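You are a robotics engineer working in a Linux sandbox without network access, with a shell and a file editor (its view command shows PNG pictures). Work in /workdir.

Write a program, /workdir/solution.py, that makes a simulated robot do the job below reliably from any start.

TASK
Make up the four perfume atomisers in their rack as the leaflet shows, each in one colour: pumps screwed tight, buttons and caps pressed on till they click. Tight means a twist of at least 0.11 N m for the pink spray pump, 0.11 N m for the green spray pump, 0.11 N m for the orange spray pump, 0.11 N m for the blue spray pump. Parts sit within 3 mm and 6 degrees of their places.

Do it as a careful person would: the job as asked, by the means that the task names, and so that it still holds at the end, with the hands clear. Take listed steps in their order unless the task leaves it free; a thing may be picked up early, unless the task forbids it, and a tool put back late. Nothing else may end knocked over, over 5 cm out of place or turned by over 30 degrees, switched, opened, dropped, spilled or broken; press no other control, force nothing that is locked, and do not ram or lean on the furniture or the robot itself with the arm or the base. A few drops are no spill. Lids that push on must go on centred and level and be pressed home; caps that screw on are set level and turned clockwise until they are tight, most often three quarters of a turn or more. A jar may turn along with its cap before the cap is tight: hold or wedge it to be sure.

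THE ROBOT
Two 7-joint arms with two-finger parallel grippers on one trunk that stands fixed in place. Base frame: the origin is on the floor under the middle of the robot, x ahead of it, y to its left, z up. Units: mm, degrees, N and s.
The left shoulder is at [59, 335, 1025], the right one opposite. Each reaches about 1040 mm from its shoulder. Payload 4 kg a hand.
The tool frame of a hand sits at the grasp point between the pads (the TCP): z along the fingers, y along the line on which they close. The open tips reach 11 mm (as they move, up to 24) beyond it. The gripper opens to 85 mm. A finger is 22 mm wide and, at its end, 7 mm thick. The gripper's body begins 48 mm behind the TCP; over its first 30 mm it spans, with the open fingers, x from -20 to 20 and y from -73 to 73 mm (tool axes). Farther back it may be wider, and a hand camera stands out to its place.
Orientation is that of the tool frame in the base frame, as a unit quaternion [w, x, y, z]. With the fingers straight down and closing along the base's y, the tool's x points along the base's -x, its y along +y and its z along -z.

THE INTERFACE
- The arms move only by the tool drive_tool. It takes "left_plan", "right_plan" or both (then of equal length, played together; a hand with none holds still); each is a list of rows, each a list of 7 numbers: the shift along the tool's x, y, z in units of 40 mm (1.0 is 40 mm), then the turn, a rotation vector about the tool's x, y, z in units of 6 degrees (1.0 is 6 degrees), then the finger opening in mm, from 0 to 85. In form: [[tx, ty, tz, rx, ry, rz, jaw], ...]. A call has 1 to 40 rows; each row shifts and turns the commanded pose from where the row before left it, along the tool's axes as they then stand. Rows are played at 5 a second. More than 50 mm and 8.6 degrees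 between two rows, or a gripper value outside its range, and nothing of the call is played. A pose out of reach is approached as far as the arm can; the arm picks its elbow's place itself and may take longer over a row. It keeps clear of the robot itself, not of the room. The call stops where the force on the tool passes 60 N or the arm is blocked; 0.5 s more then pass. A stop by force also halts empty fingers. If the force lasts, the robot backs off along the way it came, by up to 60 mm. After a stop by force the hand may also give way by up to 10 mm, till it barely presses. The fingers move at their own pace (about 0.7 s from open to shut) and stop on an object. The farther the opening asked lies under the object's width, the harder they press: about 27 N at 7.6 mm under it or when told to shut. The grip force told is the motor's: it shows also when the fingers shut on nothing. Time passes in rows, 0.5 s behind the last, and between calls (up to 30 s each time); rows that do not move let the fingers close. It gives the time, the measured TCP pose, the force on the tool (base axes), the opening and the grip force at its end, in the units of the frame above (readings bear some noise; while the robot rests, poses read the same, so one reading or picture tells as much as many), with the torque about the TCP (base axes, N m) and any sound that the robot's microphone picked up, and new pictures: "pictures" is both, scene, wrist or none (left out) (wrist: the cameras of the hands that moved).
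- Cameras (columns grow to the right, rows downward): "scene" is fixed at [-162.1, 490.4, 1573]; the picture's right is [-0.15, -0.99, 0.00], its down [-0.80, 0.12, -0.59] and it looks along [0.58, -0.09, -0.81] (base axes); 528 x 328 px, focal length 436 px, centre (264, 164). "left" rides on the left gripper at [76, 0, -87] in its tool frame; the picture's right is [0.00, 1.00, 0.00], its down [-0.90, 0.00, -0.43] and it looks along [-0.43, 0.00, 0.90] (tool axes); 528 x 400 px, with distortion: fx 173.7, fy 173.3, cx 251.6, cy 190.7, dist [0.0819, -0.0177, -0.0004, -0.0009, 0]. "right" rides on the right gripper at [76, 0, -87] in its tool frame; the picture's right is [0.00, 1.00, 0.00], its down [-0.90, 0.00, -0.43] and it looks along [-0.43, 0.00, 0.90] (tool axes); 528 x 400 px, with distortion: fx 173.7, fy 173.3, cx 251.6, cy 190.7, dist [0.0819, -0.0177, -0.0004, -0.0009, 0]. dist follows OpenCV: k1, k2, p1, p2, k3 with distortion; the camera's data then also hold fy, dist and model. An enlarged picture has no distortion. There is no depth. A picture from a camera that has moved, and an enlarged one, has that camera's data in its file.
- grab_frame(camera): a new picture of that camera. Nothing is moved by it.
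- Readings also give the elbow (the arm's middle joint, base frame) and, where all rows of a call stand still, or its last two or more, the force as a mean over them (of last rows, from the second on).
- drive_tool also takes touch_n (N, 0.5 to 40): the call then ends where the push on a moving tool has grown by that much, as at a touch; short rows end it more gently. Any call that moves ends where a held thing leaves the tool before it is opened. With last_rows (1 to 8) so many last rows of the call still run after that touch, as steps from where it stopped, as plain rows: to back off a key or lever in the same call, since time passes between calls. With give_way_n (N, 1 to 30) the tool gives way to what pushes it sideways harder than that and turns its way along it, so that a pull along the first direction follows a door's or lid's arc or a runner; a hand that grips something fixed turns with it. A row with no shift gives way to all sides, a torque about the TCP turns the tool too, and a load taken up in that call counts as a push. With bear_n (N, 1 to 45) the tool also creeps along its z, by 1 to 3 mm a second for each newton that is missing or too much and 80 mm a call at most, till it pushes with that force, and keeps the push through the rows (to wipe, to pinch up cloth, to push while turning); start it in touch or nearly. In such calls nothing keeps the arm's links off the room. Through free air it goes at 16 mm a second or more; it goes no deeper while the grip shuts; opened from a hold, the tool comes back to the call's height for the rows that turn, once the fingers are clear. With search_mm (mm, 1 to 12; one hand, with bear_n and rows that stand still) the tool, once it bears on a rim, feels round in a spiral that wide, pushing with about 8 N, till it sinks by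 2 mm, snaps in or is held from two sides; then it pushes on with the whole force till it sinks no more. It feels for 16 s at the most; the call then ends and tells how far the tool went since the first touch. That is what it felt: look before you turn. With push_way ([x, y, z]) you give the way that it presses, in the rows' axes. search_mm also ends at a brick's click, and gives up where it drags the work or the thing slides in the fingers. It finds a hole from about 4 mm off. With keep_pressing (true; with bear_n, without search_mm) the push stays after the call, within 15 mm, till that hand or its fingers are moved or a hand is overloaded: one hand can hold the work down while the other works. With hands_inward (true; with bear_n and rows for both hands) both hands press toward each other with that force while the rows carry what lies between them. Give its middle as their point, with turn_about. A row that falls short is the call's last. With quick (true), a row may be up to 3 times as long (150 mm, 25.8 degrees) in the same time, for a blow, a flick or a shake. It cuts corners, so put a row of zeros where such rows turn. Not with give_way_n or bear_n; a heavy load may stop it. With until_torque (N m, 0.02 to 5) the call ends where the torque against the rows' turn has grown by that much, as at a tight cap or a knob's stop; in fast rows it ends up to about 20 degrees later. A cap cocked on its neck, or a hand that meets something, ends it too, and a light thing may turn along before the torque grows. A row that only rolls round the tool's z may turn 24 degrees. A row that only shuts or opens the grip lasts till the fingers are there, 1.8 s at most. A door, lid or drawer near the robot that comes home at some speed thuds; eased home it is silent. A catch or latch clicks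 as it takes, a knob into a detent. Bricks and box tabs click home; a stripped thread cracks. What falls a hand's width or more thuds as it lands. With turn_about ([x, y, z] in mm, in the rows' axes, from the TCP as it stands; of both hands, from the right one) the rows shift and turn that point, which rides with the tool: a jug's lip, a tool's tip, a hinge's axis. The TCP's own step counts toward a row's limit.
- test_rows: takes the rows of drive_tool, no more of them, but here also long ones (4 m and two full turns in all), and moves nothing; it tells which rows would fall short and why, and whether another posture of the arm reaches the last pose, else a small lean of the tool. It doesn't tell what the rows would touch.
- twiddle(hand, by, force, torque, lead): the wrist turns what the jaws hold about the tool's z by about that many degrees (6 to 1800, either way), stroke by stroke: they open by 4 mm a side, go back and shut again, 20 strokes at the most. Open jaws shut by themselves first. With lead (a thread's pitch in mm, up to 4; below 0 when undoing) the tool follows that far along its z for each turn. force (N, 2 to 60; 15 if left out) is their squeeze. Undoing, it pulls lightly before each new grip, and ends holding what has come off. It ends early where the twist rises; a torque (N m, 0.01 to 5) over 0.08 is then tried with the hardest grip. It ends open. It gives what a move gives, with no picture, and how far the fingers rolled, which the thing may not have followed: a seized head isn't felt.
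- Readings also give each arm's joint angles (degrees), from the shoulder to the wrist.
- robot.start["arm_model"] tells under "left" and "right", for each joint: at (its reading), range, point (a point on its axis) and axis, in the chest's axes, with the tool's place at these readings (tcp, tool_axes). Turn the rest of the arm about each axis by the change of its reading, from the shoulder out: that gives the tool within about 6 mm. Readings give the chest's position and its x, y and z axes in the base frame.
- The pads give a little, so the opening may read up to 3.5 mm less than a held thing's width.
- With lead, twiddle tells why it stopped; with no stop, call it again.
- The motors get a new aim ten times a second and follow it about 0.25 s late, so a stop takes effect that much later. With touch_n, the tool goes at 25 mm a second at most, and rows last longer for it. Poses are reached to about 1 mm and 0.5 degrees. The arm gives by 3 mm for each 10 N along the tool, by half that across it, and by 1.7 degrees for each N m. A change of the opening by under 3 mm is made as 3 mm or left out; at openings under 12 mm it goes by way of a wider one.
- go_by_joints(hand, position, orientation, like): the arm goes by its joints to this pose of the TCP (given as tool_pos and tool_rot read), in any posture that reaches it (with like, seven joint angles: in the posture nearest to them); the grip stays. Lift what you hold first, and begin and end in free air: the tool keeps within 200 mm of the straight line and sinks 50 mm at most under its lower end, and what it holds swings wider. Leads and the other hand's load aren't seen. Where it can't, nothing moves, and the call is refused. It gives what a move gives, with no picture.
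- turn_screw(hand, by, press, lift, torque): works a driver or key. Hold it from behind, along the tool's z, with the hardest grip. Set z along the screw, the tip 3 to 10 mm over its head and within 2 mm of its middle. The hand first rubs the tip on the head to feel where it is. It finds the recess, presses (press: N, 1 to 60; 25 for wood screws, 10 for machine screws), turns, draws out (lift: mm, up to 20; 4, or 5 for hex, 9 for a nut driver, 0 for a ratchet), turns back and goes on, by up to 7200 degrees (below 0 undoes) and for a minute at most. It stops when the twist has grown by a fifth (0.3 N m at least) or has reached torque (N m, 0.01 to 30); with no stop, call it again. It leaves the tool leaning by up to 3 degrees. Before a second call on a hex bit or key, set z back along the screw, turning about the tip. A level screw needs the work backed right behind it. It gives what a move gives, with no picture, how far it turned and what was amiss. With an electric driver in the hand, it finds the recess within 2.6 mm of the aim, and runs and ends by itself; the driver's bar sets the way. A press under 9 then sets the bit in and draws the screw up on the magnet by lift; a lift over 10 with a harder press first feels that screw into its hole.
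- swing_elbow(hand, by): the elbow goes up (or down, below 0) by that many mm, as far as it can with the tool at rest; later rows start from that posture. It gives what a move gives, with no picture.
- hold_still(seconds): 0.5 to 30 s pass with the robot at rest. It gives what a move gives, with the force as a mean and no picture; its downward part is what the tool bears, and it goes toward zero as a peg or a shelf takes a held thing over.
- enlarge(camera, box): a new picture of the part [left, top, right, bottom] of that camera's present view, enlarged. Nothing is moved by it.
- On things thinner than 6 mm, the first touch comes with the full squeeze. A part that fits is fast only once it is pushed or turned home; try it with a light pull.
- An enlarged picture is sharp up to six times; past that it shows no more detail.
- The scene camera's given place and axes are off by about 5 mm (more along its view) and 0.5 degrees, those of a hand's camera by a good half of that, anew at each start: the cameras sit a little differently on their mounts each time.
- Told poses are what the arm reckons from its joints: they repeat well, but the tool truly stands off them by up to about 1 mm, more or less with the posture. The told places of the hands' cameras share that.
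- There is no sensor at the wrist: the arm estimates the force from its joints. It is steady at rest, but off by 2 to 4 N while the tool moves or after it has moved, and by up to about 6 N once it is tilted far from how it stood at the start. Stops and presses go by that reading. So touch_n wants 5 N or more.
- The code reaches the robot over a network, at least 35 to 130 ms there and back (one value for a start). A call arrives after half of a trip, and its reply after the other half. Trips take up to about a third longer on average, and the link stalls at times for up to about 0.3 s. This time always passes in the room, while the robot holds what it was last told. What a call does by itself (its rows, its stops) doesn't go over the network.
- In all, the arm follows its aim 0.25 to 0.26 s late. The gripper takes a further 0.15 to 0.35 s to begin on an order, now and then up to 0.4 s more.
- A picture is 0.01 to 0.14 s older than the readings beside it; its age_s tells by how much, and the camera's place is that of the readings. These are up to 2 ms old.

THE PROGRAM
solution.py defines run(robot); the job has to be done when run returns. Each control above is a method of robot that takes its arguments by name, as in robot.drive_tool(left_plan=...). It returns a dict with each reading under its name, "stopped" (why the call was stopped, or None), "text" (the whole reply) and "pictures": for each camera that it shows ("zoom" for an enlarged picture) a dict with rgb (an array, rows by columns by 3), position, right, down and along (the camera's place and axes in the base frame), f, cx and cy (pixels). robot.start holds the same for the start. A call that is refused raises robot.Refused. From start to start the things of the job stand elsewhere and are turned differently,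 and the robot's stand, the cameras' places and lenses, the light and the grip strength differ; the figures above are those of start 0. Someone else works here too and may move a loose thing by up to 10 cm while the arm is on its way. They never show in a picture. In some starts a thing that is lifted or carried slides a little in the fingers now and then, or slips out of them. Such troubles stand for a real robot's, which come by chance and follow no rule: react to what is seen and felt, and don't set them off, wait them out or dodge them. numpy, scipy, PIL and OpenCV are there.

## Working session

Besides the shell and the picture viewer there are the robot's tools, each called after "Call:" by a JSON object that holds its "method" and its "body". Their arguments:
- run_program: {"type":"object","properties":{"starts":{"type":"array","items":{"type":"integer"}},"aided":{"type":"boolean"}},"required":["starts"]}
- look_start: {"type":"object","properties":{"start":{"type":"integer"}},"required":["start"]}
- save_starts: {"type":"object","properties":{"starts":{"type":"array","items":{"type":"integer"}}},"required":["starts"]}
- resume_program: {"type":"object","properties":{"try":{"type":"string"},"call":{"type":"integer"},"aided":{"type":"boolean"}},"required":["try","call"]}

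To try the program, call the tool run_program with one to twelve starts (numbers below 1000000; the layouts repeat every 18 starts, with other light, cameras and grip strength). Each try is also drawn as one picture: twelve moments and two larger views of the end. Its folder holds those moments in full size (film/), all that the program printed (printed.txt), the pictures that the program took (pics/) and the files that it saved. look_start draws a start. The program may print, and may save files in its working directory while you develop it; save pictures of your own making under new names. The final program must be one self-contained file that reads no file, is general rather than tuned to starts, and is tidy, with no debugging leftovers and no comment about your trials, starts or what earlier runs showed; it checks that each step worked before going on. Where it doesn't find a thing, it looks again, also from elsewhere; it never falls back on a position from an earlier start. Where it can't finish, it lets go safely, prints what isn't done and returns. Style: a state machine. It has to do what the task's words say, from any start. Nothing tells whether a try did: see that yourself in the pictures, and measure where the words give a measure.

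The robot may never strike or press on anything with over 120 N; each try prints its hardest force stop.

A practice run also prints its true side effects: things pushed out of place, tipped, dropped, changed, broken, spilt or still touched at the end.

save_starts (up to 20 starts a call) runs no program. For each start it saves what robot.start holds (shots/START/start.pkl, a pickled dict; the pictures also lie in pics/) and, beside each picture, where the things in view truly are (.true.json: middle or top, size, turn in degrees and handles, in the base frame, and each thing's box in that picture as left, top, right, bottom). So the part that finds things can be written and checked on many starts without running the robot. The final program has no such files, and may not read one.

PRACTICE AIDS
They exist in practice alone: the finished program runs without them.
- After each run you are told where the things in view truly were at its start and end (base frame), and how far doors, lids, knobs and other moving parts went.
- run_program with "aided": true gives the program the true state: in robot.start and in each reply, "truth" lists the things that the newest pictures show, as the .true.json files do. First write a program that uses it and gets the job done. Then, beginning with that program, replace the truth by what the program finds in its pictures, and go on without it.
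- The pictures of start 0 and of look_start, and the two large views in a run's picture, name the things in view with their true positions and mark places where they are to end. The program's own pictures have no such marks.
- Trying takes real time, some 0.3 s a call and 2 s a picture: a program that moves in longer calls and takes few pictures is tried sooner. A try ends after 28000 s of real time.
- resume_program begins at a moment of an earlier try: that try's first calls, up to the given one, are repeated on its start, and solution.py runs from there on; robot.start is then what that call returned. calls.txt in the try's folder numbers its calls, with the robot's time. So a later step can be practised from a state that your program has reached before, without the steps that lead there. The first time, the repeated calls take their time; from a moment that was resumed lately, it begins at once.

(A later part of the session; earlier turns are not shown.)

```bash
cd /workdir && cat dev/t6.py && cat dev/build.sh && cat src/70_job.py
```

```text
exec(open('/workdir/dev/off.py').read())
import time
def cam(view,start,spread=5):
    offset, scale, darkness = np.array(start,float), view.scale(view.tool[:3, 3]), -view.contrast[..., 0]
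    for reach in (4.0, 2.5, 1.2, 0.6, 0.6):
        outlines = [view.outline(apply(view.tool, cloud + offset), 120) for cloud in pad_clouds(view.gap)]
        points, normals = (np.vstack(pieces) for pieces in zip(*outlines))
        x, y, z = (apply(inverse(view.tool), points) - offset - [0, 0, tip_reach(view.gap)]).T
        keep = (z > -6) | ((np.abs(y) < view.gap / 2 + 0.1) & (x < 0) & (z > -33))
        keep &= view.sees(view.project(points), 5)
        offsets, strengths = view.edges(view.project(points[keep]), normals[keep], reach * scale, darkness)
        weights = np.minimum(strengths / 0.02, 1.0)
        move, misses = solve_edges(view, points[keep], normals[keep], offsets, weights, view.tool,
                                   np.r_[offset, 0, 0, 0], [spread]*3+[ 0, 0, 0], max(0.5, reach * scale / 6))
        offset += move[:3]
    return offset,np.mean(weights * (np.abs(misses) < 0.8))
def one(d):
    L=load(os.path.basename(d)); out=[]
    for q in L:
        if q['tag'].startswith('calib'):
            v=view(q,np.zeros(3)); t=time.process_time()
            R=[cam(v,s) for s in [(0,0,0),*itertools.product((-4,4),repeat=3)]]
            o,s=max(R,key=lambda r:r[1]); out.append((q['side'],o,s,R[0][1],sum(np.linalg.norm(r[0]-o)<0.5 for r in R),time.process_time()-t))
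    return d,out
from multiprocessing import Pool
with Pool(2) as p: A=p.map(one,sorted(glob.glob('runs/01[68]_*')+glob.glob('runs/021_*')))
allo=[]
for d,out in A:
    for side in('left','right'):
        r=[x for x in out if x[0]==side]
        if r:
            O=np.array([x[1] for x in r]); allo.append(np.median(O,axis=0))
            if min(x[3] for x in r)<0.8 or np.ptp(O,axis=0).max()>0.4 or min(x[4] for x in r)<4: print(d[5:],side[0],np.median(O,axis=0),'ptp %.1f'%np.ptp(O,axis=0).max(),'sup',' '.join('%.2f/%.2f/%d'%x[2:5] for x in r))
print(len(allo),np.mean(allo,axis=0),np.std(allo,axis=0),np.abs(allo).max(axis=0),r[0][5])
#!/bin/bash
cd /workdir; if [ -n "$1" ]; then cat src/*.py dev/devlib.py "$@" > solution.py; else cat src/*.py > solution.py; fi; python3 -m py_compile solution.py
# ---------------------------------------------------------------- the job

MOST_SETBACKS = 8
MOST_LOOKS = 16
SURVEYS = (((-330, 0, 330), -130), ((430, 150, -150, -430), -30), ((-480, -240, 0, 240, 480), -190))    # x and y
THREAD_PITCH = 2.0
THREAD_TURN = 1100.0    # after this angle a pump has run down its thread
TIGHT_TORQUE = 0.25     # well over the 0.11 N m asked for, and over the noise of the reading
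MISSING, ASKEW, HIGH = "it isn't in its place", "it doesn't face the front", "it isn't screwed down"


class State(Enum):
    FIND_RACK = auto()
    CALIBRATE = auto()
    MEASURE_RACK = auto()
    SURVEY = auto()
    CHOOSE = auto()
    SEEK = auto()
    FACE = auto()
    PICK = auto()
    SET_DOWN = auto()
    INSERT = auto()
    SCREW = auto()
    PRESS = auto()
    CHECK = auto()
    RECOVER = auto()
    FINISH = auto()


FASTENINGS = {VIAL: State.CHECK, PUMP: State.SCREW, BUTTON: State.PRESS, CAP: State.PRESS}


@dataclass(eq=False)
class Step:
    """One part that has to go into the rack."""

    kind: Kind
    colour: str
    setbacks: int = 0
    looks: int = 0
    trouble: str = "it was not begun"
    turned: float = 0.0           # how far a pump has been screwed
    fastened: bool = False        # whether it has resisted the turn, or clicked
    top_way: np.ndarray = None    # where the top of a part points that was laid down


class Job:
    """The state machine: each state has a method of its name, which returns the next state."""

    def __init__(self, robot):
        readings = dict(robot.start)
        self.robot = robot
        self.arms = [Arm(robot, side, readings) for side in ("left", "right")]
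        self.bench = Bench(np.eye(4))
        self.pilot = Pilot(self.arms, self.bench)
        self.planner = Planner(self.pilot, self.bench)
        self.steps = [Step(kind, colour) for kind in KINDS for colour in COLOURS]
        self.step = self.steps[0]
        self.flaws = {}
        self.rack_guesses = []
        self.surveys = 0
        self.part = None        # the part of the present step, once it is found
        self.transfer = None    # its trip, while a hand holds it

    def run(self):
        state = State.FIND_RACK
        while state is not None:
            try:
                state = getattr(self, state.name.lower())()
            except TROUBLES as setback:
                print(f"{self.step.colour} {self.step.kind.name}, {state.name}: {setback}")
                self.step.setbacks += 1
                self.step.trouble = str(setback)
                state = State.RECOVER

    def choose(self):
        """Take up the next step in the leaflet's order; one that gives trouble waits for the others of its kind."""
        lost = {step.colour for step in self.steps if step.setbacks >= MOST_SETBACKS or step.looks >= MOST_LOOKS}
        steps = [step for step in self.steps if step.colour not in lost]
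        if not steps:
            return State.FINISH
        self.step = min(steps, key=lambda step: (KINDS.index(step.kind), step.setbacks // 3))
        if not self.bench.colours:
            return State.FIND_RACK
        self.part = next((part for part in self.bench.atomiser(self.step.colour) if part.kind is self.step.kind), None)
        return State.SEEK if self.part is None else State.CHECK

    # ------------------------------------------------------------ getting to know the bench

    def look(self, points, offset):
        """Bring a camera to an offset, in the board's axes, from some points; returns its arm."""
        arm = self.pilot.look_from(points, self.bench.pose[:3, :3] @ offset)
        if arm is None:
            raise Setback("no camera gets to see it")
        return arm

    def guess_rack(self):
        """Poses at which the board may lie: where the cameras seem to show it, then all round the hands."""
        views = [View(self.robot.start["pictures"]["scene"])]
        views += [arm.view_of(arm.pose[:3, 3], math.inf) for arm in self.arms]
        guesses = sorted((guess for view in views for guess in guess_racks(view)), key=lambda guess: -guess[0])
        ahead = heading(np.add(self.robot.start["left_tool_pos"], self.robot.start["right_tool_pos"]))
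        return [pose for _, pose in guesses[:1]] + [turn("z", ahead + angle - 90) @ shift(0, 680, USUAL_BOARD_HEIGHT)
                                                    for angle in (0, 25, -25, 50, -50)]

    def find_rack(self):
        """Look from high up at the next place where the rack may be."""
        self.rack_guesses = self.rack_guesses or self.guess_rack()
        self.bench.pose = self.rack_guesses.pop(0)
        middle = apply(self.bench.pose, [0, RACK.y, RACK.top])
        view = self.look([middle], [0, -100, 330]).view_of(middle, 240.0)
        score, pose = max(guess_racks(view), key=lambda guess: guess[0], default=(0.0, None))
        if score < 5.2:
            raise Setback("the rack was not found")
        self.bench.pose = pose
        return State.CALIBRATE

    def calibrate(self):
        """Find how each camera sits on its hand, from two clear pictures of the finger tips."""
        for arm in sorted(self.arms, key=lambda arm: arm not in self.pilot.out):
            for pose in self.pilot.over_plain_board(arm):
                if len(arm.camera_errors) < 2:
                    self.pilot.travel(arm, pose)
                    error = camera_offset(arm.view_of(apply(arm.pose, [0, 0, -5]), 48.0))
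                    arm.camera_errors += [] if error is None else [arm.camera_error + error]
        return State.MEASURE_RACK

    def measure_rack(self):
        """Take the rack's place, height and colours from close by."""
        bench = self.bench
        middle = apply(bench.pose, [0, RACK.y, RACK.top])
        dots = apply(bench.pose, [[dot.x, dot.y - 8.0, dot.top] for dot in DOTS])
        view = self.look(dots, [0, 0, 215]).view_of(middle, 105.0)
        pose = slide_onto_edges(view, DOTS + RIMS, bench.pose, 9.0)
        pose, support = fit(view, DOTS + RIMS, pose, shift(*middle), [5, 5, 10, 0, 0, 2], (3.0, 2.0, 1.2, 0.8, 0.8))
        colours = dot_colours(view, pose)
        if support < 0.5 or colours is None:
            raise Setback("the rack doesn't show clearly")
        bench.pose, bench.colours = pose, colours
        self.steps = [Step(kind, colour) for kind in KINDS for colour in colours]
        return State.SURVEY

    def survey(self):
        """Look over the whole board, from other places each time."""
        places, eye_y = SURVEYS[self.surveys % len(SURVEYS)]
        self.surveys += 1
        for x in places:
            point = apply(self.bench.pose, [x, -20, 0])
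            arm = self.pilot.look_from([point], self.bench.pose[:3, :3] @ [0, eye_y + 20, 370])
            if arm is not None:
                take_in(arm.view_of(point, 225.0), self.bench)
        return State.CHOOSE

    # ------------------------------------------------------------ finding a part

    def seek(self):
        """Look closely at where the part was last seen, or at a doubtful thing of its colour."""
        step, bench = self.step, self.bench
        step.looks += 1
        step.trouble = "it was not found"
        doubtful = [part for part in bench.loose
                    if part.colour == step.colour and part.detail < 3.0 and part.score < 0.75]
        guess = bench.find(step.colour, step.kind) or min(doubtful, key=lambda part: part.score, default=None)
        if guess is None:
            return State.SURVEY
        try:
            arm = self.look([guess.middle], 175.0 * UP)
        finally:
            bench.forget(guess)
        take_in(arm.view_of(guess.middle, 125.0), bench)
        near = [part for part in bench.loose if part.colour == step.colour and apart(part.middle, guess.middle) < 35.0]
        for part in near:
            bench.forget(part)
        take_in(arm.view_of(near[-1].middle if near else guess.middle, 42.0), bench)
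        self.part = bench.find(step.colour, step.kind)
        found = self.part is not None and self.part.detail > 3.0 and apart(self.part.middle, guess.middle) < 45.0
        return State.FACE if found else State.CHOOSE

    def face(self):
        """Find out which end of a lying part is its top, or where a standing part has its label or nozzle."""
        part, step = self.part, self.step
        if part.stance == LYING and len(part.kind.coloured) == 1:
            if step.top_way is not None:
                backward = part.pose[:3, 2] @ step.top_way < 0
            else:
                backward = part.kind is BUTTON and points_backward(self.pilot.out[0].view_of(part.middle, 20.0), part)
            part.pose = reversed_pose(part) if backward else part.pose
        elif part.stance == UPRIGHT and part.kind.mark:
            front = self.find_front(part)
            part.faced = front is not None
            part.pose = part.pose @ turn("z", front or 0.0)
        return State.PICK

    def find_front(self, part):
        """Look at a standing part from its sides; returns the turn from its pose to its true front, or None."""
        turns = list(range(0, 360, 90 if part.kind is VIAL else 4))
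        unseen, others = set(turns), self.bench.obstacles([part])
        found, least_slant = None, 180.0
        mark = apply(part.pose, [0, 0, part.kind.mark[0]])
        offsets = [130.0 * toward(heading(-part.pose[:3, 1]) + angle) + 155.0 * UP for angle in range(0, 360, 15)]
        for _ in range(12):
            eye = (self.pilot.out[0].pose @ CAMERA)[:3, 3]
            wanted = sorted(unseen) if found is None else [found - 30, found, found + 30]
            worth = [len(open_sides(part, mark + offset, wanted, others)) / len(wanted) for offset in offsets]
            best = max(range(len(offsets)), key=lambda i: worth[i] - apart(mark + offsets[i], eye) / 3000)
            offset = offsets.pop(best)
            if not worth[best]:
                break
            if self.pilot.vantage(self.pilot.out[0], [mark], offset) is None:
                continue
            view = self.pilot.look_from([mark], offset).view_of(part.middle, 0.7 * part.kind.height)
            seen = found_again(view, part, others)
            shown = open_sides(seen, view.eye, turns, others)
            unseen -= set(shown)
            angle = find_mark(view, seen, shown)
            slant = 180.0 if angle is None else abs(wrap(heading(-part.pose[:3, 1]) + angle - heading(offset)))
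            if slant < least_slant:
                found, least_slant = angle, slant
                if part.kind is VIAL or slant < 40.0:
                    break
            elif found is not None or len(unseen) <= 1:
                break
        if part.kind is BUTTON:
            return found if least_slant < 55.0 else None
        return unseen.pop() if found is None and len(unseen) == 1 else found

    # ------------------------------------------------------------ carrying

    def pick(self):
        """Take the part, after a last look at it from just above."""
        part, bench = self.part, self.bench
        transfer = self.planner.plan(part, 5.0 + 2.0 * self.step.setbacks)
        arm = transfer.arm
        arm.jaw = transfer.opening
        self.pilot.travel(arm, transfer.hover, then=self.planner.carries(transfer))
        view = arm.view_of(part.middle, 0.6 * part.kind.height + 10.0)
        part.pose = found_again(view, part, bench.obstacles([part])).pose

        arm.line(transfer.hover)
        if arm.lower(transfer.pick, 4.0, 9.0) > 2.0:
            raise Setback("the fingers met something")
        arm.grip(0.0)
        if not arm.holds(transfer.width):
            raise Setback(f"the fingers closed to {arm.gap:.0f} mm")

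        bench.forget(part)
        self.transfer = transfer
        along, _, deep = (inverse(arm.pose) @ transfer.pick)[:3, 3]    # across, the pads have centred it
        transfer.held = shift(along, 0.0, deep) @ transfer.held
        arm.line(lifted(arm.aim, 45.0 if part.kind is PUMP and part.stance == UPRIGHT else 20.0), 8.0)
        return State.INSERT if transfer.final else State.SET_DOWN

    def feel_hold(self):
        if not self.transfer.arm.holds(self.transfer.width):
            raise Setback("it is no longer in the fingers")

    def check_hold(self):
        """Make sure that the part is still held, and see where it sits in the fingers."""
        self.feel_hold()
        transfer, kind = self.transfer, self.part.kind
        middle = apply(transfer.arm.pose @ transfer.held, [0, 0, kind.height / 2])
        transfer.held = seen_in_hand(transfer.arm.view_of(middle, 0.6 * kind.height + 12.0), kind, transfer.held)

    def let_go(self):
        """Open the fingers and lift them off the part."""
        arm, opening = self.transfer.arm, self.transfer.opening
        self.transfer = None
        arm.grip(opening)
        arm.line(lifted(arm.aim, 35.0), 12.0)

    def set_down(self):
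        """Put the part on the board, from where it can be taken in a handier way."""
        transfer, part = self.transfer, self.part
        arm = transfer.arm
        self.pilot.travel(arm, lifted(transfer.put, 18.0), transfer.load, [[transfer.put]])
        self.check_hold()
        arm.line(lifted(transfer.put, 8.0), 10.0)
        if arm.lower(lifted(transfer.put, -1.0), 1.5, 6.0) > 6.0:
            raise Setback("something is in its way")
        part.pose, part.faced = transfer.goal, False
        self.step.top_way = part.pose[:3, 2] if part.stance == LYING else None
        self.bench.loose.append(part)
        self.let_go()
        return State.CHOOSE

    def sight_pocket(self, arm, blockers=()):
        """The level shift from where the present step's atomiser, or its empty pocket, is known to where it shows."""
        bench, colour = self.bench, self.step.colour
        pocket, parts = bench.pocket(colour), bench.atomiser(colour)
        if parts:
            view = arm.view_of(apply(pocket, [0, 0, VIAL.height]), 32.0)
            move, support = locate_stack(view, parts, [*blockers, (RACK, bench.pose)])
        else:
            index = bench.colours.index(colour)
            view = arm.view_of(apply(pocket, [0, -10, VIAL.meets]), 42.0)
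            move, support = locate(view, [RIMS[index], DOTS[index]], bench.pose, blockers)
        if support < 0.3:
            raise Setback("its place in the rack doesn't look as it should")
        return shift(*(move @ pocket - pocket)[:3, 3])

    def insert(self):
        """Look at the part and at its place in the rack, and feed it in; a miss gets a second try."""
        transfer, kind = self.transfer, self.part.kind
        arm, seat = transfer.arm, transfer.goal
        arm.sounds = ""
        for search in (3.0, 5.0):
            outlook = stood_back(transfer.put, kind.overhead)
            self.pilot.travel(arm, outlook, transfer.load, [between(outlook, transfer.put)])
            self.check_hold()
            transfer.goal = self.sight_pocket(arm, [(solid, arm.pose @ transfer.held) for solid in kind.solids]) @ seat
            if self.feed(search):
                self.note_fitted()
                if kind in (VIAL, PUMP):
                    self.let_go()
                return FASTENINGS[kind]
        raise Setback("it doesn't go in")

    def feed(self, search):
        """Bring the held part down onto its place, feeling for the way in if it sticks; returns whether it went in."""
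        transfer, kind = self.transfer, self.part.kind
        arm, put = transfer.arm, transfer.put
        arm.move(between(arm.aim, lifted(put, kind.overhead), 15.0)
                 + between(lifted(put, kind.overhead), lifted(put, kind.meets + 6.0), 6.0))
        if kind.fits < kind.meets and arm.lower(lifted(put, kind.fits + 6.0), 4.0, 6.0) > 3.0:
            return False
        for height in (4.5, 3.0):
            miss = (arm.pose @ transfer.held - transfer.goal)[:2, 3]
            arm.play([at_height(shift(*-miss) @ arm.aim, put[2, 3] + kind.fits + height)])
        rest = at_height(arm.aim, put[2, 3] + kind.rests)
        above = arm.lower(lifted(rest, -1.0), 2.0, 6.0) - 1.0
        self.feel_hold()
        if above > 2.0 and not arm.clicked:
            arm.press(7.0, search_mm=search)
            above = arm.pose[2, 3] - rest[2, 3]
        return above <= (kind.fits - kind.rests) / 2 or arm.clicked

    def note_fitted(self):
        self.bench.fitted.append(self.part)
        self.step.turned, self.step.fastened = 0.0, self.part.kind is VIAL
        self.part.pose = self.expected_pose()

    def expected_pose(self):
        """The pose of the present step's part in the rack, by how far it has been fastened."""
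        step = self.step
        proud = 0.0 if step.fastened else max(step.kind.rests - THREAD_PITCH * step.turned / 360, 0.0)
        return self.bench.pocket(step.colour) @ shift(z=step.kind.seat + proud)

    # ------------------------------------------------------------ fastening

    def screw(self):
        """Run the pump down its thread in a light grip, then turn it in a firm one until it has resisted twice."""
        step = self.step
        arm, middle, stroke = self.planner.wrench(step.colour)
        axis = self.bench.pocket(step.colour)[:3, 3]
        sweep = [turned_about(axis, angle, middle) for angle in np.linspace(stroke / 2, -stroke / 2, 9)]
        arm.jaw = 35.0
        self.pilot.travel(arm, stood_back(middle, 55.0), then=[sweep[4::-1] + sweep + sweep[::-1]])
        error = self.sight_pocket(arm)
        axis, first = apply(error, axis), error @ lifted(sweep[0], 1.0)
        arm.line(lifted(first, 40.0))
        if arm.lower(first, 4.0, 9.0) > 2.0:
            raise Setback("the fingers met something")

        resisted = 0
        for _ in range(math.ceil(2 * THREAD_TURN / stroke)):
            firm = step.turned > THREAD_TURN
            arm.grip(0.0 if firm else 2 * PUMP.radius - 5.0)
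            if not arm.holds(2 * PUMP.radius):
                raise Setback(f"the fingers closed to {arm.gap:.0f} mm")
            stopped = arm.play([lifted(turned_about(axis, -angle, first), -THREAD_PITCH * angle / 360)
                                for angle in np.linspace(0, stroke, 25 if firm else 13)[1:]],
                               **{"until_torque": TIGHT_TORQUE} if firm else {})
            turned = wrap(hand_angles(first)[0] - hand_angles(arm.pose)[0])
            step.turned += turned
            resisted += firm and bool(stopped) and turned < stroke / 2
            arm.grip(35.0)
            if resisted == 2:
                step.fastened = True
                arm.line(lifted(arm.aim, 40.0), 12.0)
                return State.CHECK
            way_back = np.linspace(turned, 0, 2 + int(abs(turned) / 8.3))
            arm.move([turned_about(axis, -angle, first) for angle in way_back])
        raise Setback("it turns without getting tight")

    def press(self):
        """Press a button or cap on till it clicks: in the grip if it is still held, else with the finger tips."""
        if self.transfer is not None:
            self.step.fastened = self.transfer.arm.press_till_click()
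            self.let_go()
            return State.CHECK
        arm, middle, _ = self.planner.wrench(self.step.colour)
        top = apply(self.part.pose, [0, 0, self.part.kind.height])
        push = hand_pose(top, *hand_angles(middle)) @ shift(z=-tip_reach(0.0))
        arm.jaw, arm.sounds = 0.0, ""
        self.pilot.travel(arm, stood_back(push, 50.0))
        push = self.sight_pocket(arm) @ push
        arm.line(lifted(push, 20.0))
        home = abs(arm.lower(lifted(push, -5.0), 2.0, 6.0) - 5.0) < 3.0    # then it may have clicked unheard
        self.step.fastened = arm.press_till_click() or home
        if not self.step.fastened:
            raise Setback("it doesn't click")
        arm.line(lifted(arm.aim, 30.0), 12.0)
        return State.CHECK

    def fault_seen(self, offset):
        """What a look from an offset shows to be wrong with the part in the rack, or None."""
        part, bench = self.part, self.bench
        view = self.look([part.middle], offset).view_of(part.middle, 40.0)
        rack, below = [(RACK, bench.pose)], [other for other in bench.atomiser(part.colour) if other is not part]
        move, support = locate_stack(view, below + [part], rack)
        seen = replace(part, pose=move @ part.pose)
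        rivals = {MISSING: below}
        if part.kind is PUMP and self.step.fastened:
            rivals[HIGH] = below + [replace(part, pose=lifted(part.pose, PUMP.rests))]
        supports = {fault: locate_stack(view, parts, rack)[1] if parts else 0.0 for fault, parts in rivals.items()}
        if support < max(supports.values()) - 0.07:
            return max(supports, key=supports.get)
        if support < 0.3 or colour_share(view, seen) < 0.3:
            return MISSING
        if part.kind is BUTTON:
            settle(view, seen)
        angle = find_mark(view, seen, [0] if part.kind is VIAL else range(-20, 21, 4)) if part.kind.mark else 0.0
        return ASKEW if angle is None or abs(angle) > 6.0 else None

    def check(self):
        """Look at the atomiser from the front; a fault counts only if it shows from a second side too."""
        part, bench, step = self.part, self.bench, self.step
        part.pose = self.expected_pose()
        fault = self.fault_seen([0, -120, 160]) and self.fault_seen([50, -110, 160])
        if fault == ASKEW and part.kind is BUTTON:    # on the stem it can't be turned any more
            self.flaws[str(part)] = fault
        elif fault == HIGH:
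            step.turned, step.fastened = 0.0, False
            raise Setback(fault)
        elif fault:
            bench.fitted.remove(part)
            bench.loose.append(part)
            raise Setback(fault)
        if not step.fastened:
            return FASTENINGS[part.kind]
        self.steps.remove(step)
        return State.CHOOSE

    # ------------------------------------------------------------ ending

    def recover(self):
        """Put down what is held, and get the hands into free air."""
        for arm, action in itertools.product(self.pilot.out, (self.carry_back, self.put_down, self.rise)):
            try:
                arm.rest()
                arm.aim = arm.pose
                action(arm)
            except TROUBLES as setback:
                print(setback)
        self.transfer = None
        return State.CHOOSE

    def is_carried(self):
        return self.transfer is not None and self.part not in self.bench.fitted

    def carry_back(self, arm):
        if self.is_carried() and arm.holds(self.transfer.width):
            self.check_hold()
            self.pilot.travel(arm, lifted(self.transfer.pick, 48.0), self.transfer.load, [[self.transfer.pick]])

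    def put_down(self, arm):
        """Lower a held part till it touches, and note where it is to be looked for."""
        if not self.is_carried():
            return
        transfer, part, bench = self.transfer, self.part, self.bench
        if arm.holds(transfer.width):
            arm.lower(at_height(arm.aim, transfer.pick[2, 3] - 1.0), 3.0, 6.0)
        pose = arm.pose @ transfer.held
        if transfer.final and apart(pose[:3, 3], transfer.goal[:3, 3]) < 8.0:
            self.note_fitted()
        else:
            part.pose, part.faced = set_on(part.kind, pose, bench.under(pose[:3, 3])), False
            bench.loose.append(part)

    @staticmethod
    def rise(arm):
        arm.grip(min(max(arm.gap + 10.0, arm.jaw), OPEN))
        arm.line(lifted(arm.aim, 40.0), 12.0)

    def finish(self):
        for arm in list(self.pilot.out):
            try:
                self.pilot.park(arm)
            except TROUBLES as setback:
                print(setback)
        self.flaws.update({f"{step.colour} {step.kind.name}": step.trouble for step in self.steps})
        for name, trouble in self.flaws.items():
            print(f"Not done: the {name}; {trouble}.")
        if not self.flaws:
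            print("All four atomisers are made up.")


def run(robot):
    Job(robot).run()
```

```bash
cd /workdir && cat src/10_base.py src/15_shapes.py src/20_arm.py
```

```text
"""Make up four perfume atomisers in their rack: vials, then pumps, then buttons, then caps.

Units are mm, degrees and newtons. A pose is a 4 x 4 matrix in the robot's base frame.
"""
import itertools
import math
from collections import Counter
from dataclasses import dataclass, replace
from enum import Enum, auto
from functools import cached_property, lru_cache

import cv2
import numpy as np
from scipy.ndimage import gaussian_filter1d, maximum_filter1d
from scipy.spatial.transform import Rotation

UP = np.array([0.0, 0.0, 1.0])


class Setback(Exception):
    """A step did not work; the state machine decides how to go on."""


TROUBLES = (Setback, ValueError, cv2.error)    # the last two can come from a picture that shows nothing of use


# ---------------------------------------------------------------- geometry

def shift(x=0.0, y=0.0, z=0.0):
    pose = np.eye(4)
    pose[:3, 3] = x, y, z
    return pose


def turn(axis, degrees):
    i, j = {"x": (1, 2), "y": (2, 0), "z": (0, 1)}[axis]
    c, s = math.cos(math.radians(degrees)), math.sin(math.radians(degrees))
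    pose = np.eye(4)
    pose[i, i], pose[i, j], pose[j, i], pose[j, j] = c, -s, s, c
    return pose


def twist(move):
    """The pose for three shifts and a rotation vector."""
    pose = shift(*move[:3])
    pose[:3, :3] = cv2.Rodrigues(np.radians(np.asarray(move[3:6], float)))[0]
    return pose


def inverse(pose):
    result = np.eye(4)
    result[:3, :3] = pose[:3, :3].T
    result[:3, 3] = -pose[:3, :3].T @ pose[:3, 3]
    return result


def apply(pose, points):
    return np.asarray(points, float) @ pose[:3, :3].T + pose[:3, 3]


def rotation_vector(matrix):
    return np.degrees(Rotation.from_matrix(matrix[:3, :3]).as_rotvec())


def unit(vectors):
    vectors = np.asarray(vectors, float)
    return vectors / np.maximum(np.linalg.norm(vectors, axis=-1, keepdims=True), 1e-9)


def heading(vector):
    return math.degrees(math.atan2(vector[1], vector[0]))


def toward(degrees):
    return np.array([math.cos(math.radians(degrees)), math.sin(math.radians(degrees)), 0.0])


def wrap(degrees):
    return (degrees + 180.0) % 360.0 - 180.0


def angle_between(a, b):
    return math.degrees(math.acos(np.clip(unit(a) @ unit(b), -1.0, 1.0)))


def apart(a, b):
    """The level distance between two points."""
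    return math.hypot(a[0] - b[0], a[1] - b[1])


def lifted(pose, height):
    return shift(z=height) @ pose


def at_height(pose, z):
    return lifted(pose, z - pose[2, 3])


def turned_about(point, degrees, pose):
    """The pose after a turn about the upright line through a point."""
    return shift(*point) @ turn("z", degrees) @ shift(*-point) @ pose


def hand_pose(point, yaw, lean):
    """Fingers down, camera toward `yaw`; `lean` swings the fingers toward `yaw` and the camera up."""
    return shift(*point) @ turn("z", yaw) @ turn("x", 180) @ turn("y", lean)


def hand_angles(pose):
    """The yaw and the lean of a hand."""
    yaw = heading(pose[:3, 1]) + 90.0
    return yaw, math.degrees(math.atan2(pose[:3, 2] @ toward(yaw), -pose[2, 2]))


def between(start, end, step=30.0, spin=0.0):
    """Evenly spaced poses from after `start` up to `end`, which turn by `spin` about the vertical on the way."""
    offset = end[:3, 3] - start[:3, 3]
    tilt = rotation_vector(inverse(start) @ turn("z", -spin) @ end)
    count = max(1, math.ceil(max(np.linalg.norm(offset) / step, math.hypot(spin, *tilt) / 7.5) - 1e-6))
    return [shift(*offset * share) @ turned_about(start[:3, 3], spin * share, start) @ twist([0, 0, 0, *tilt * share])
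            for share in np.arange(1, count + 1) / count]


# ---------------------------------------------------------------- shapes

@dataclass(eq=False)
class Solid:
    """A prism along z with a rounded rectangle for its section and bevelled ends."""

    half_x: float
    half_y: float
    corner: float
    bottom: float
    top: float
    bevel: float = 0.0
    x: float = 0.0
    y: float = 0.0

    def __post_init__(self):
        angles = np.radians(np.arange(0, 360, 10) + 5.0)
        outward = np.column_stack([np.cos(angles), np.sin(angles)])
        core = np.sign(outward) * [self.half_x - self.corner, self.half_y - self.corner] + [self.x, self.y]
        rings = ((self.bottom, self.bevel), (self.bottom + self.bevel, 0.0),
                 (self.top - self.bevel, 0.0), (self.top, self.bevel))
        self.cloud = np.vstack([np.column_stack([core + outward * (self.corner - inset), np.full(len(core), z)])
                                for z, inset in rings])
        self.corners = np.array(list(itertools.product(*zip(self.cloud.min(axis=0), self.cloud.max(axis=0)))))

    def raised(self, height):
        return replace(self, bottom=self.bottom + height, top=self.top + height)

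    def side_distance(self, points):
        flat = np.abs(points[..., :2] - [self.x, self.y]) - [self.half_x - self.corner, self.half_y - self.corner]
        return np.linalg.norm(np.maximum(flat, 0), axis=-1) + np.minimum(flat.max(axis=-1), 0) - self.corner

    def distance(self, points):
        """Signed distance of points that are given in the solid's frame."""
        side = self.side_distance(points)
        end = np.abs(points[..., 2] - (self.top + self.bottom) / 2) - (self.top - self.bottom) / 2
        return np.hypot(np.maximum(side, 0), np.maximum(end, 0)) + np.minimum(np.maximum(side, end), 0)


def cylinder(radius, bottom, top, bevel=0.0, x=0.0, y=0.0):
    return Solid(radius, radius, radius, bottom, top, bevel, x, y)


def block(half_x, half_y, bottom, top, x=0.0, y=0.0):
    return Solid(half_x, half_y, 0.5, bottom, top, 0.0, x, y)


@dataclass(eq=False)
class Kind:
    """A kind of part. Its origin lies in the middle of its bottom, its front faces -y."""

    name: str
    coloured: list
    white: list
    pinch: float          # the height at which the fingers take it
    seat: float           # the height, over the vial's bottom, at which it ends
    meets: float          # how far over its seat it first meets what takes it
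    fits: float           # how far over its seat the close fit begins
    rests: float = 0.0    # how far over its seat it rests until it is fastened
    mark: tuple = ()      # height and half size of the label or nozzle on its front
    flats: range = range(0, 360, 15)    # the turns from its front at which it sits still between two pads

    @property
    def solids(self):
        return self.coloured + self.white

    @property
    def radius(self):
        return self.coloured[0].half_x

    @property
    def height(self):
        return self.coloured[-1].top

    @cached_property
    def cloud(self):
        return np.vstack([solid.cloud for solid in self.solids])

    @property
    def shown(self):
        """The solids that show well in a picture."""
        return self.coloured + self.white[:1]

    @property
    def overhead(self):
        """A height over its seat at which it passes its like in the other pockets."""
        return max(np.ptp(self.cloud[:, 2]) + 25.0, self.meets + 30.0)


VIAL = Kind("vial", [Solid(13.9, 13.9, 2.0, 0.0, 50.3, 2.0), cylinder(8.5, 50.3, 60.0, 0.3)], [],
            pinch=40.0, seat=0.0, meets=18.0, fits=18.0, mark=(33.5, 7.5), flats=range(0, 360, 90))
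PUMP = Kind("pump", [cylinder(12.5, 0.0, 15.0, 1.0), cylinder(9.0, 15.0, 23.0, 0.5)],
            [cylinder(2.0, 23.0, 31.0, 0.4), cylinder(3.0, -10.0, 0.0), cylinder(1.5, -40.0, -10.0)],
            pinch=10.0, seat=50.3, meets=49.7, fits=9.7, rests=5.7)
BUTTON = Kind("button", [cylinder(6.35, 0.0, 11.0, 0.8)], [],
              pinch=9.0, seat=75.0, meets=6.3, fits=6.3, rests=1.0, mark=(8.0, 0.7), flats=range(9, 360, 18))
CAP = Kind("cap", [cylinder(12.4, 0.0, 27.0, 0.8)], [],
           pinch=18.0, seat=65.3, meets=20.7, fits=8.0, rests=2.0)
NOZZLE = cylinder(1.4, 0.0, 0.4)    # stands out of a button's front
KINDS = (VIAL, PUMP, BUTTON, CAP)    # in the leaflet's order
UPRIGHT, LYING, INVERTED = 0, 90, 180    # a part's stance is the angle of its axis from the vertical


@dataclass(eq=False)
class Part:
    colour: str
    kind: Kind
    pose: np.ndarray
    score: float = 1.0       # how well it matched the picture
    detail: float = 0.0      # the pixels for each millimetre in that picture
    faced: bool = False      # whether the pose tells where its front is

    def __str__(self):
        return f"{self.colour} {self.kind.name}"

    @property
    def middle(self):
        return apply(self.pose, [0, 0, self.kind.height / 2])

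    @property
    def stance(self):
        return 90 * round(angle_between(self.pose[:3, 2], UP) / 90)

    @property
    def bodies(self):
        return [(solid, self.pose) for solid in self.kind.solids]

    @property
    def clouds(self):
        return [apply(self.pose, solid.cloud) for solid in self.kind.coloured]


def resting(kind, stance, point, yaw):
    """The pose of a part that rests on a point; if it lies, its top points toward `yaw`."""
    height = kind.radius if stance == LYING else kind.height / 2
    return shift(*point) @ shift(z=height) @ turn("z", yaw) @ turn("y", stance) @ shift(z=-kind.height / 2)


def reversed_pose(part):
    """The pose at which a part fills the same space with its ends swapped."""
    return part.pose @ shift(z=part.kind.height) @ turn("x", 180)


CAMERA = shift(76, 0, -87) @ turn("y", -25.5) @ turn("z", 90)    # in the tool frame
PAD = Solid(11.0, 19.0, 5.0, 0.0, 6.5)
PINCH = 16.0    # how far beyond the tool's centre the pads take a part
OPEN = 85.0


def tip_reach(gap):
    """How far the finger tips stand beyond the tool's centre at this opening."""
    return math.sqrt(57.5 ** 2 - (gap / 2 - 5.7) ** 2) - 33.0


def pad_clouds(gap):
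    x, along, out = PAD.cloud.T
    return [np.column_stack([x, side * (gap / 2 + out), along - PAD.half_y + tip_reach(gap)]) for side in (1, -1)]


def finger_sections(gap):
    """Sections of a finger from its tip to the gripper's body: half width, inner y, outer y and z."""
    half, tip = gap / 2, tip_reach(gap)
    return np.array([(11, half, half + 7.5, tip), (11, half, half + 8, tip - 5), (12, half, half + 15, tip - 7),
                     (12, half, half + 15, tip - 35), (17, half, half + 32, tip - 39),
                     (20, max(half - 15, 0), half / 3 + 60, -47), (20, 0, half / 3 + 60, -48), (20, 0, 73, -80)])


def finger_clouds(gap):
    """Convex pieces, in the tool frame, that cover the fingers."""
    rings = [np.array([[x, y, z] for x in (-width, width) for y in (inner, outer)])
             for width, inner, outer, z in finger_sections(gap)]
    return [np.vstack(pair) * [1, side, 1] for pair in zip(rings, rings[1:]) for side in (1, -1)]


def grid(xs, ys, zs, spacing):
    """Points that fill a box which is given by three ranges."""
    axes = [np.linspace(low, high, math.ceil(abs(high - low) / spacing) + 1) for low, high in (xs, ys, zs)]
    return np.array(list(itertools.product(*axes)))


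@lru_cache(maxsize=None)
def hand_cloud(gap):
    """Points, in the tool frame, on everything of a hand that could hit something."""
    pieces, sections = [], finger_sections(gap)
    for near, far in zip(sections, sections[1:]):
        for width, inner, outer, z in np.linspace(near, far, math.ceil((near[3] - far[3]) / 9), endpoint=False):
            pieces += [grid((-width, width), (side * inner, side * outer), (z, z), 11.0) for side in (1, -1)]
    pieces += [grid((40, 104), (-17, 17), (-80, -118), 13.0), grid((-55, -30), (-17, 17), (-78, -118), 13.0)]
    for radius, z in [(41, -80), (41, -98), (41, -120)] + [(55, z) for z in range(-150, -380, -25)]:
        pieces.append(np.array([radius * toward(angle) + [0, 0, z] for angle in range(0, 360, 20)]))
    return np.vstack(pieces)


def moving_hand(gap, opening):
    """The same for a hand whose fingers move on the way."""
    return np.vstack([hand_cloud(width) for width in {round(width) for width in np.linspace(gap, opening, 3)}])


# ---------------------------------------------------------------- arms

ROW_UNITS = np.array([40.0, 40.0, 40.0, 6.0, 6.0, 6.0])


class Chain:
    """Kinematics of one arm, built from the robot's own arm model."""

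    ELBOW_SWINGS = (-50, -35, -20, 0, 20, 35, 50)

    def __init__(self, model, chest):
        points = np.array(model["point"], float)
        axes = unit(model["axis"])
        tool = shift(*model["tcp"])
        tool[:3, :3] = Rotation.from_matrix(np.array(model["tool_axes"], float).T).as_matrix()
        for i, reading in enumerate(model["at"]):
            back = shift(*points[i]) @ twist([0, 0, 0, *(-axes[i] * reading)]) @ shift(*-points[i])
            points[i + 1:] = apply(back, points[i + 1:])
            axes[i + 1:] = axes[i + 1:] @ back[:3, :3].T
            tool = back @ tool
        self.points, self.axes, self.tool = points + chest, axes, shift(*chest) @ tool
        self.limits = np.array(model["range"], float)
        self.limits[3, 1] += 6.0    # the elbow's bend follows from the pose, so it needs no room for doubt
        self.signs = np.sign(axes.sum(axis=1))
        self.shoulder = np.array([*self.points[0, :2], self.points[1, 2]])
        self.upper = points[3, 2] - points[1, 2]
        self.fore = points[5, 2] - points[3, 2]
        self.hand = tool[2, 3] - points[5, 2]

    def forward(self, joints):
        """The tool's pose and the Jacobian."""
        rotation, origin = np.eye(3), np.zeros(3)
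        axes, points = np.empty((7, 3)), np.empty((7, 3))
        for i, angle in enumerate(np.radians(joints)):
            axes[i], points[i] = rotation @ self.axes[i], rotation @ self.points[i] + origin
            step = cv2.Rodrigues(axes[i] * angle)[0]
            rotation, origin = step @ rotation, step @ (origin - points[i]) + points[i]
        pose = np.eye(4)
        pose[:3, :3], pose[:3, 3] = rotation @ self.tool[:3, :3], rotation @ self.tool[:3, 3] + origin
        return pose, np.vstack([np.cross(axes, pose[:3, 3] - points).T, axes.T])

    def wrist(self, pose):
        return pose[:3, 3] - self.hand * pose[:3, 2]

    def slack(self, pose):
        """How much farther the arm could stretch, or fold, at a tool pose."""
        span = math.dist(self.wrist(pose), self.shoulder)
        return min(self.upper + self.fore - span, span - 275.0)

    def margin(self, joints, jacobian=None):
        """Roughly the degrees to the nearest joint limit, singular posture or hanging elbow."""
        jacobian = self.forward(joints)[1] if jacobian is None else jacobian
        weakest = np.linalg.svd(jacobian / np.array([[500.0]] * 3 + [[1.0]] * 3), compute_uv=False)[-1]
        return min((joints - self.limits[:, 0]).min(), (self.limits[:, 1] - joints).min(),
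                   300.0 * weakest - 5.0, 100.0 - abs(joints[1]))

    def postures(self, pose):
        """Approximate elbow-up joint angles for a pose, the most comfortable first."""
        if self.slack(pose) < 2.0:
            return []
        reach = self.wrist(pose) - self.shoulder
        span, along = np.linalg.norm(reach), unit(reach)
        foot = (self.upper ** 2 - self.fore ** 2 + span ** 2) / (2 * span)
        above = unit(UP - along * along[2])
        found = []
        for swing in self.ELBOW_SWINGS:
            out = cv2.Rodrigues(along * math.radians(swing))[0] @ above
            elbow = along * foot + out * math.sqrt(self.upper ** 2 - foot ** 2)
            frame, angles = np.eye(3), []
            for link, sense in ((elbow, np.sign(elbow[:2] @ reach[:2])), (reach - elbow, 1), (pose[:3, 2], 1)):
                local = frame.T @ link
                angles += [heading(sense * local), sense * angle_between(local, UP)]
                frame = frame @ (turn("z", angles[-2]) @ turn("y", angles[-1]))[:3, :3]
            angles.append(heading((frame.T @ pose[:3, :3] @ self.tool[:3, :3].T)[:, 0]))
            joints = np.array(angles) * self.signs
            margin = self.margin(joints)
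            if margin > 3.0:
                found.append((min(margin, 20.0) - 0.25 * abs(swing), joints))
        return [joints for _, joints in sorted(found, key=lambda item: -item[0])]

    def follow(self, joints, poses):
        """The joints after the controller has tracked these poses, and their least margin on the way."""
        joints, least = np.array(joints, float), 90.0
        for goal in poses:
            for _ in range(2):
                pose, jacobian = self.forward(joints)
                spin = cv2.Rodrigues(goal[:3, :3] @ pose[:3, :3].T)[0].ravel()
                error = np.concatenate([goal[:3, 3] - pose[:3, 3], spin])
                joints += np.degrees(jacobian.T @ np.linalg.solve(jacobian @ jacobian.T + 1e-9 * np.eye(6), error))
            least = min(least, self.margin(joints, jacobian))
            if least < -10.0:
                break
        return joints, least


class Arm:
    """One arm with its gripper and camera; keeps track of the pose that it was last told."""

    def __init__(self, robot, side, readings):
        self.robot, self.side, self.readings = robot, side, readings
        self.chain = Chain(robot.start["arm_model"][side], np.array(robot.start["chest position"], float))
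        self.aim = self.pose
        self.jaw = min(OPEN, self.gap)
        self.camera_errors = []
        self.sounds = ""

    def read(self, name):
        return self.readings[f"{self.side}_{name}"]

    @property
    def pose(self):
        w, x, y, z = self.read("tool_rot")
        pose = shift(*self.read("tool_pos"))
        pose[:3, :3] = Rotation.from_quat([x, y, z, w]).as_matrix()
        return pose

    @property
    def joints(self):
        return np.array(self.read("joint angles"), float)

    @property
    def gap(self):
        return float(self.read("finger_gap"))

    @property
    def clicked(self):
        return "snap" in self.sounds

    @property
    def camera_error(self):
        return np.median(self.camera_errors, axis=0) if self.camera_errors else np.zeros(3)

    def call(self, control, **arguments):
        try:
            reply = getattr(self.robot, control)(**arguments)
        except self.robot.Refused as refusal:
            raise Setback(f"{control} was refused: {refusal}") from refusal
        self.readings.update(reply)
        self.sounds += "".join(line for line in reply["text"].splitlines() if line.startswith("heard"))
        return reply

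    def play(self, poses, **options):
        """Play one row for each pose. Returns why the arm stopped, or None."""
        for first in range(0, len(poses), 40):
            rows = []
            for pose in poses[first:first + 40]:
                step = inverse(self.aim) @ pose
                move = np.r_[step[:3, 3].round(1), rotation_vector(step).round(2)]    # the controller's resolution
                rows.append([*(move / ROW_UNITS).tolist(), float(self.jaw)])
                self.aim = self.aim @ twist(move)
            stopped = self.call("drive_tool", **{f"{self.side}_plan": rows}, **options)["stopped"]
            if stopped:
                self.aim = self.pose
                return stopped
        return None

    def move(self, poses):
        """Play poses through free air, and check that the hand arrived."""
        stopped = self.play(poses)
        if stopped:
            raise Setback(f"the {self.side} arm was stopped: {stopped}")
        if self.is_off(2.5, 1.0):
            self.rest()
        if self.is_off(2.5, 1.0):
            self.aim = self.pose
            if self.play(between(self.aim, poses[-1])) or self.is_off(3.0, 1.5):
                self.aim = self.pose
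                raise Setback(f"the {self.side} arm fell short")

    def line(self, pose, step=30.0):
        self.move(between(self.aim, pose, step))

    def lower(self, pose, step, touch):
        """Go down to a pose until something is touched; returns by how much the hand stayed above it."""
        self.play(between(self.aim, pose, step), touch_n=touch)
        return self.pose[2, 3] - pose[2, 3]

    def press(self, force, **options):
        """Press straight down with a force."""
        self.play([self.aim] * 8, bear_n=force, push_way=(-UP @ self.aim[:3, :3]).tolist(), **options)
        self.aim = self.pose

    def press_till_click(self):
        """Press harder and harder, unless something gives way without a click."""
        lowest = self.pose[2, 3] - 4.0
        for force in (14.0, 22.0, 30.0):
            self.press(force)
            if self.clicked or self.pose[2, 3] < lowest:
                break
        return self.clicked

    def is_off(self, length, angle):
        error = inverse(self.aim) @ self.pose
        return np.linalg.norm(error[:3, 3]) > length or np.linalg.norm(rotation_vector(error)) > angle

    def swing(self, pose, joints):
        """Go by the joints to a pose, in a chosen posture."""
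        x, y, z, w = Rotation.from_matrix(pose[:3, :3]).as_quat().tolist()
        reply = self.call("go_by_joints", hand=self.side, position=pose[:3, 3].tolist(),
                          orientation=[w, x, y, z], like=np.asarray(joints).tolist())
        self.aim = pose
        if reply["stopped"] or self.is_off(2.0, 1.0):
            self.aim = self.pose
        if reply["stopped"]:
            raise Setback(f"the {self.side} arm was stopped: {reply['stopped']}")

    def grip(self, opening):
        self.jaw = opening
        self.play([self.aim])

    def holds(self, width):
        return self.jaw < self.gap and -4.0 < self.gap - width < 2.5

    def rest(self, seconds=0.5):
        self.call("hold_still", seconds=seconds)

    def view(self, box):
        """An enlarged picture of a part of the hand camera's view."""
        picture = self.call("enlarge", camera=self.side, box=[int(round(v)) for v in box])["pictures"]["zoom"]
        return View(picture, self)

    def view_of(self, point, radius):
        """An enlarged picture that shows everything within `radius` of a point."""
        lens = self.robot.start["pictures"][self.side]
        x, y, depth = apply(inverse(self.pose @ CAMERA), point)
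        square = (x * x + y * y) / depth ** 2
        scale = lens["f"] * (1 + lens["dist"][0] * square + lens["dist"][1] * square ** 2) / depth
        rows, columns = lens["rgb"].shape[:2]
        height = np.clip(scale * radius * math.sqrt(1 + square), rows / 12, rows / 2)
        width = height * columns / rows
        u = np.clip(lens["cx"] + scale * x, width, columns - width)
        v = np.clip(lens["cy"] + scale * y, height, rows - height)
        return self.view([u - width, v - height, u + width, v + height])
```

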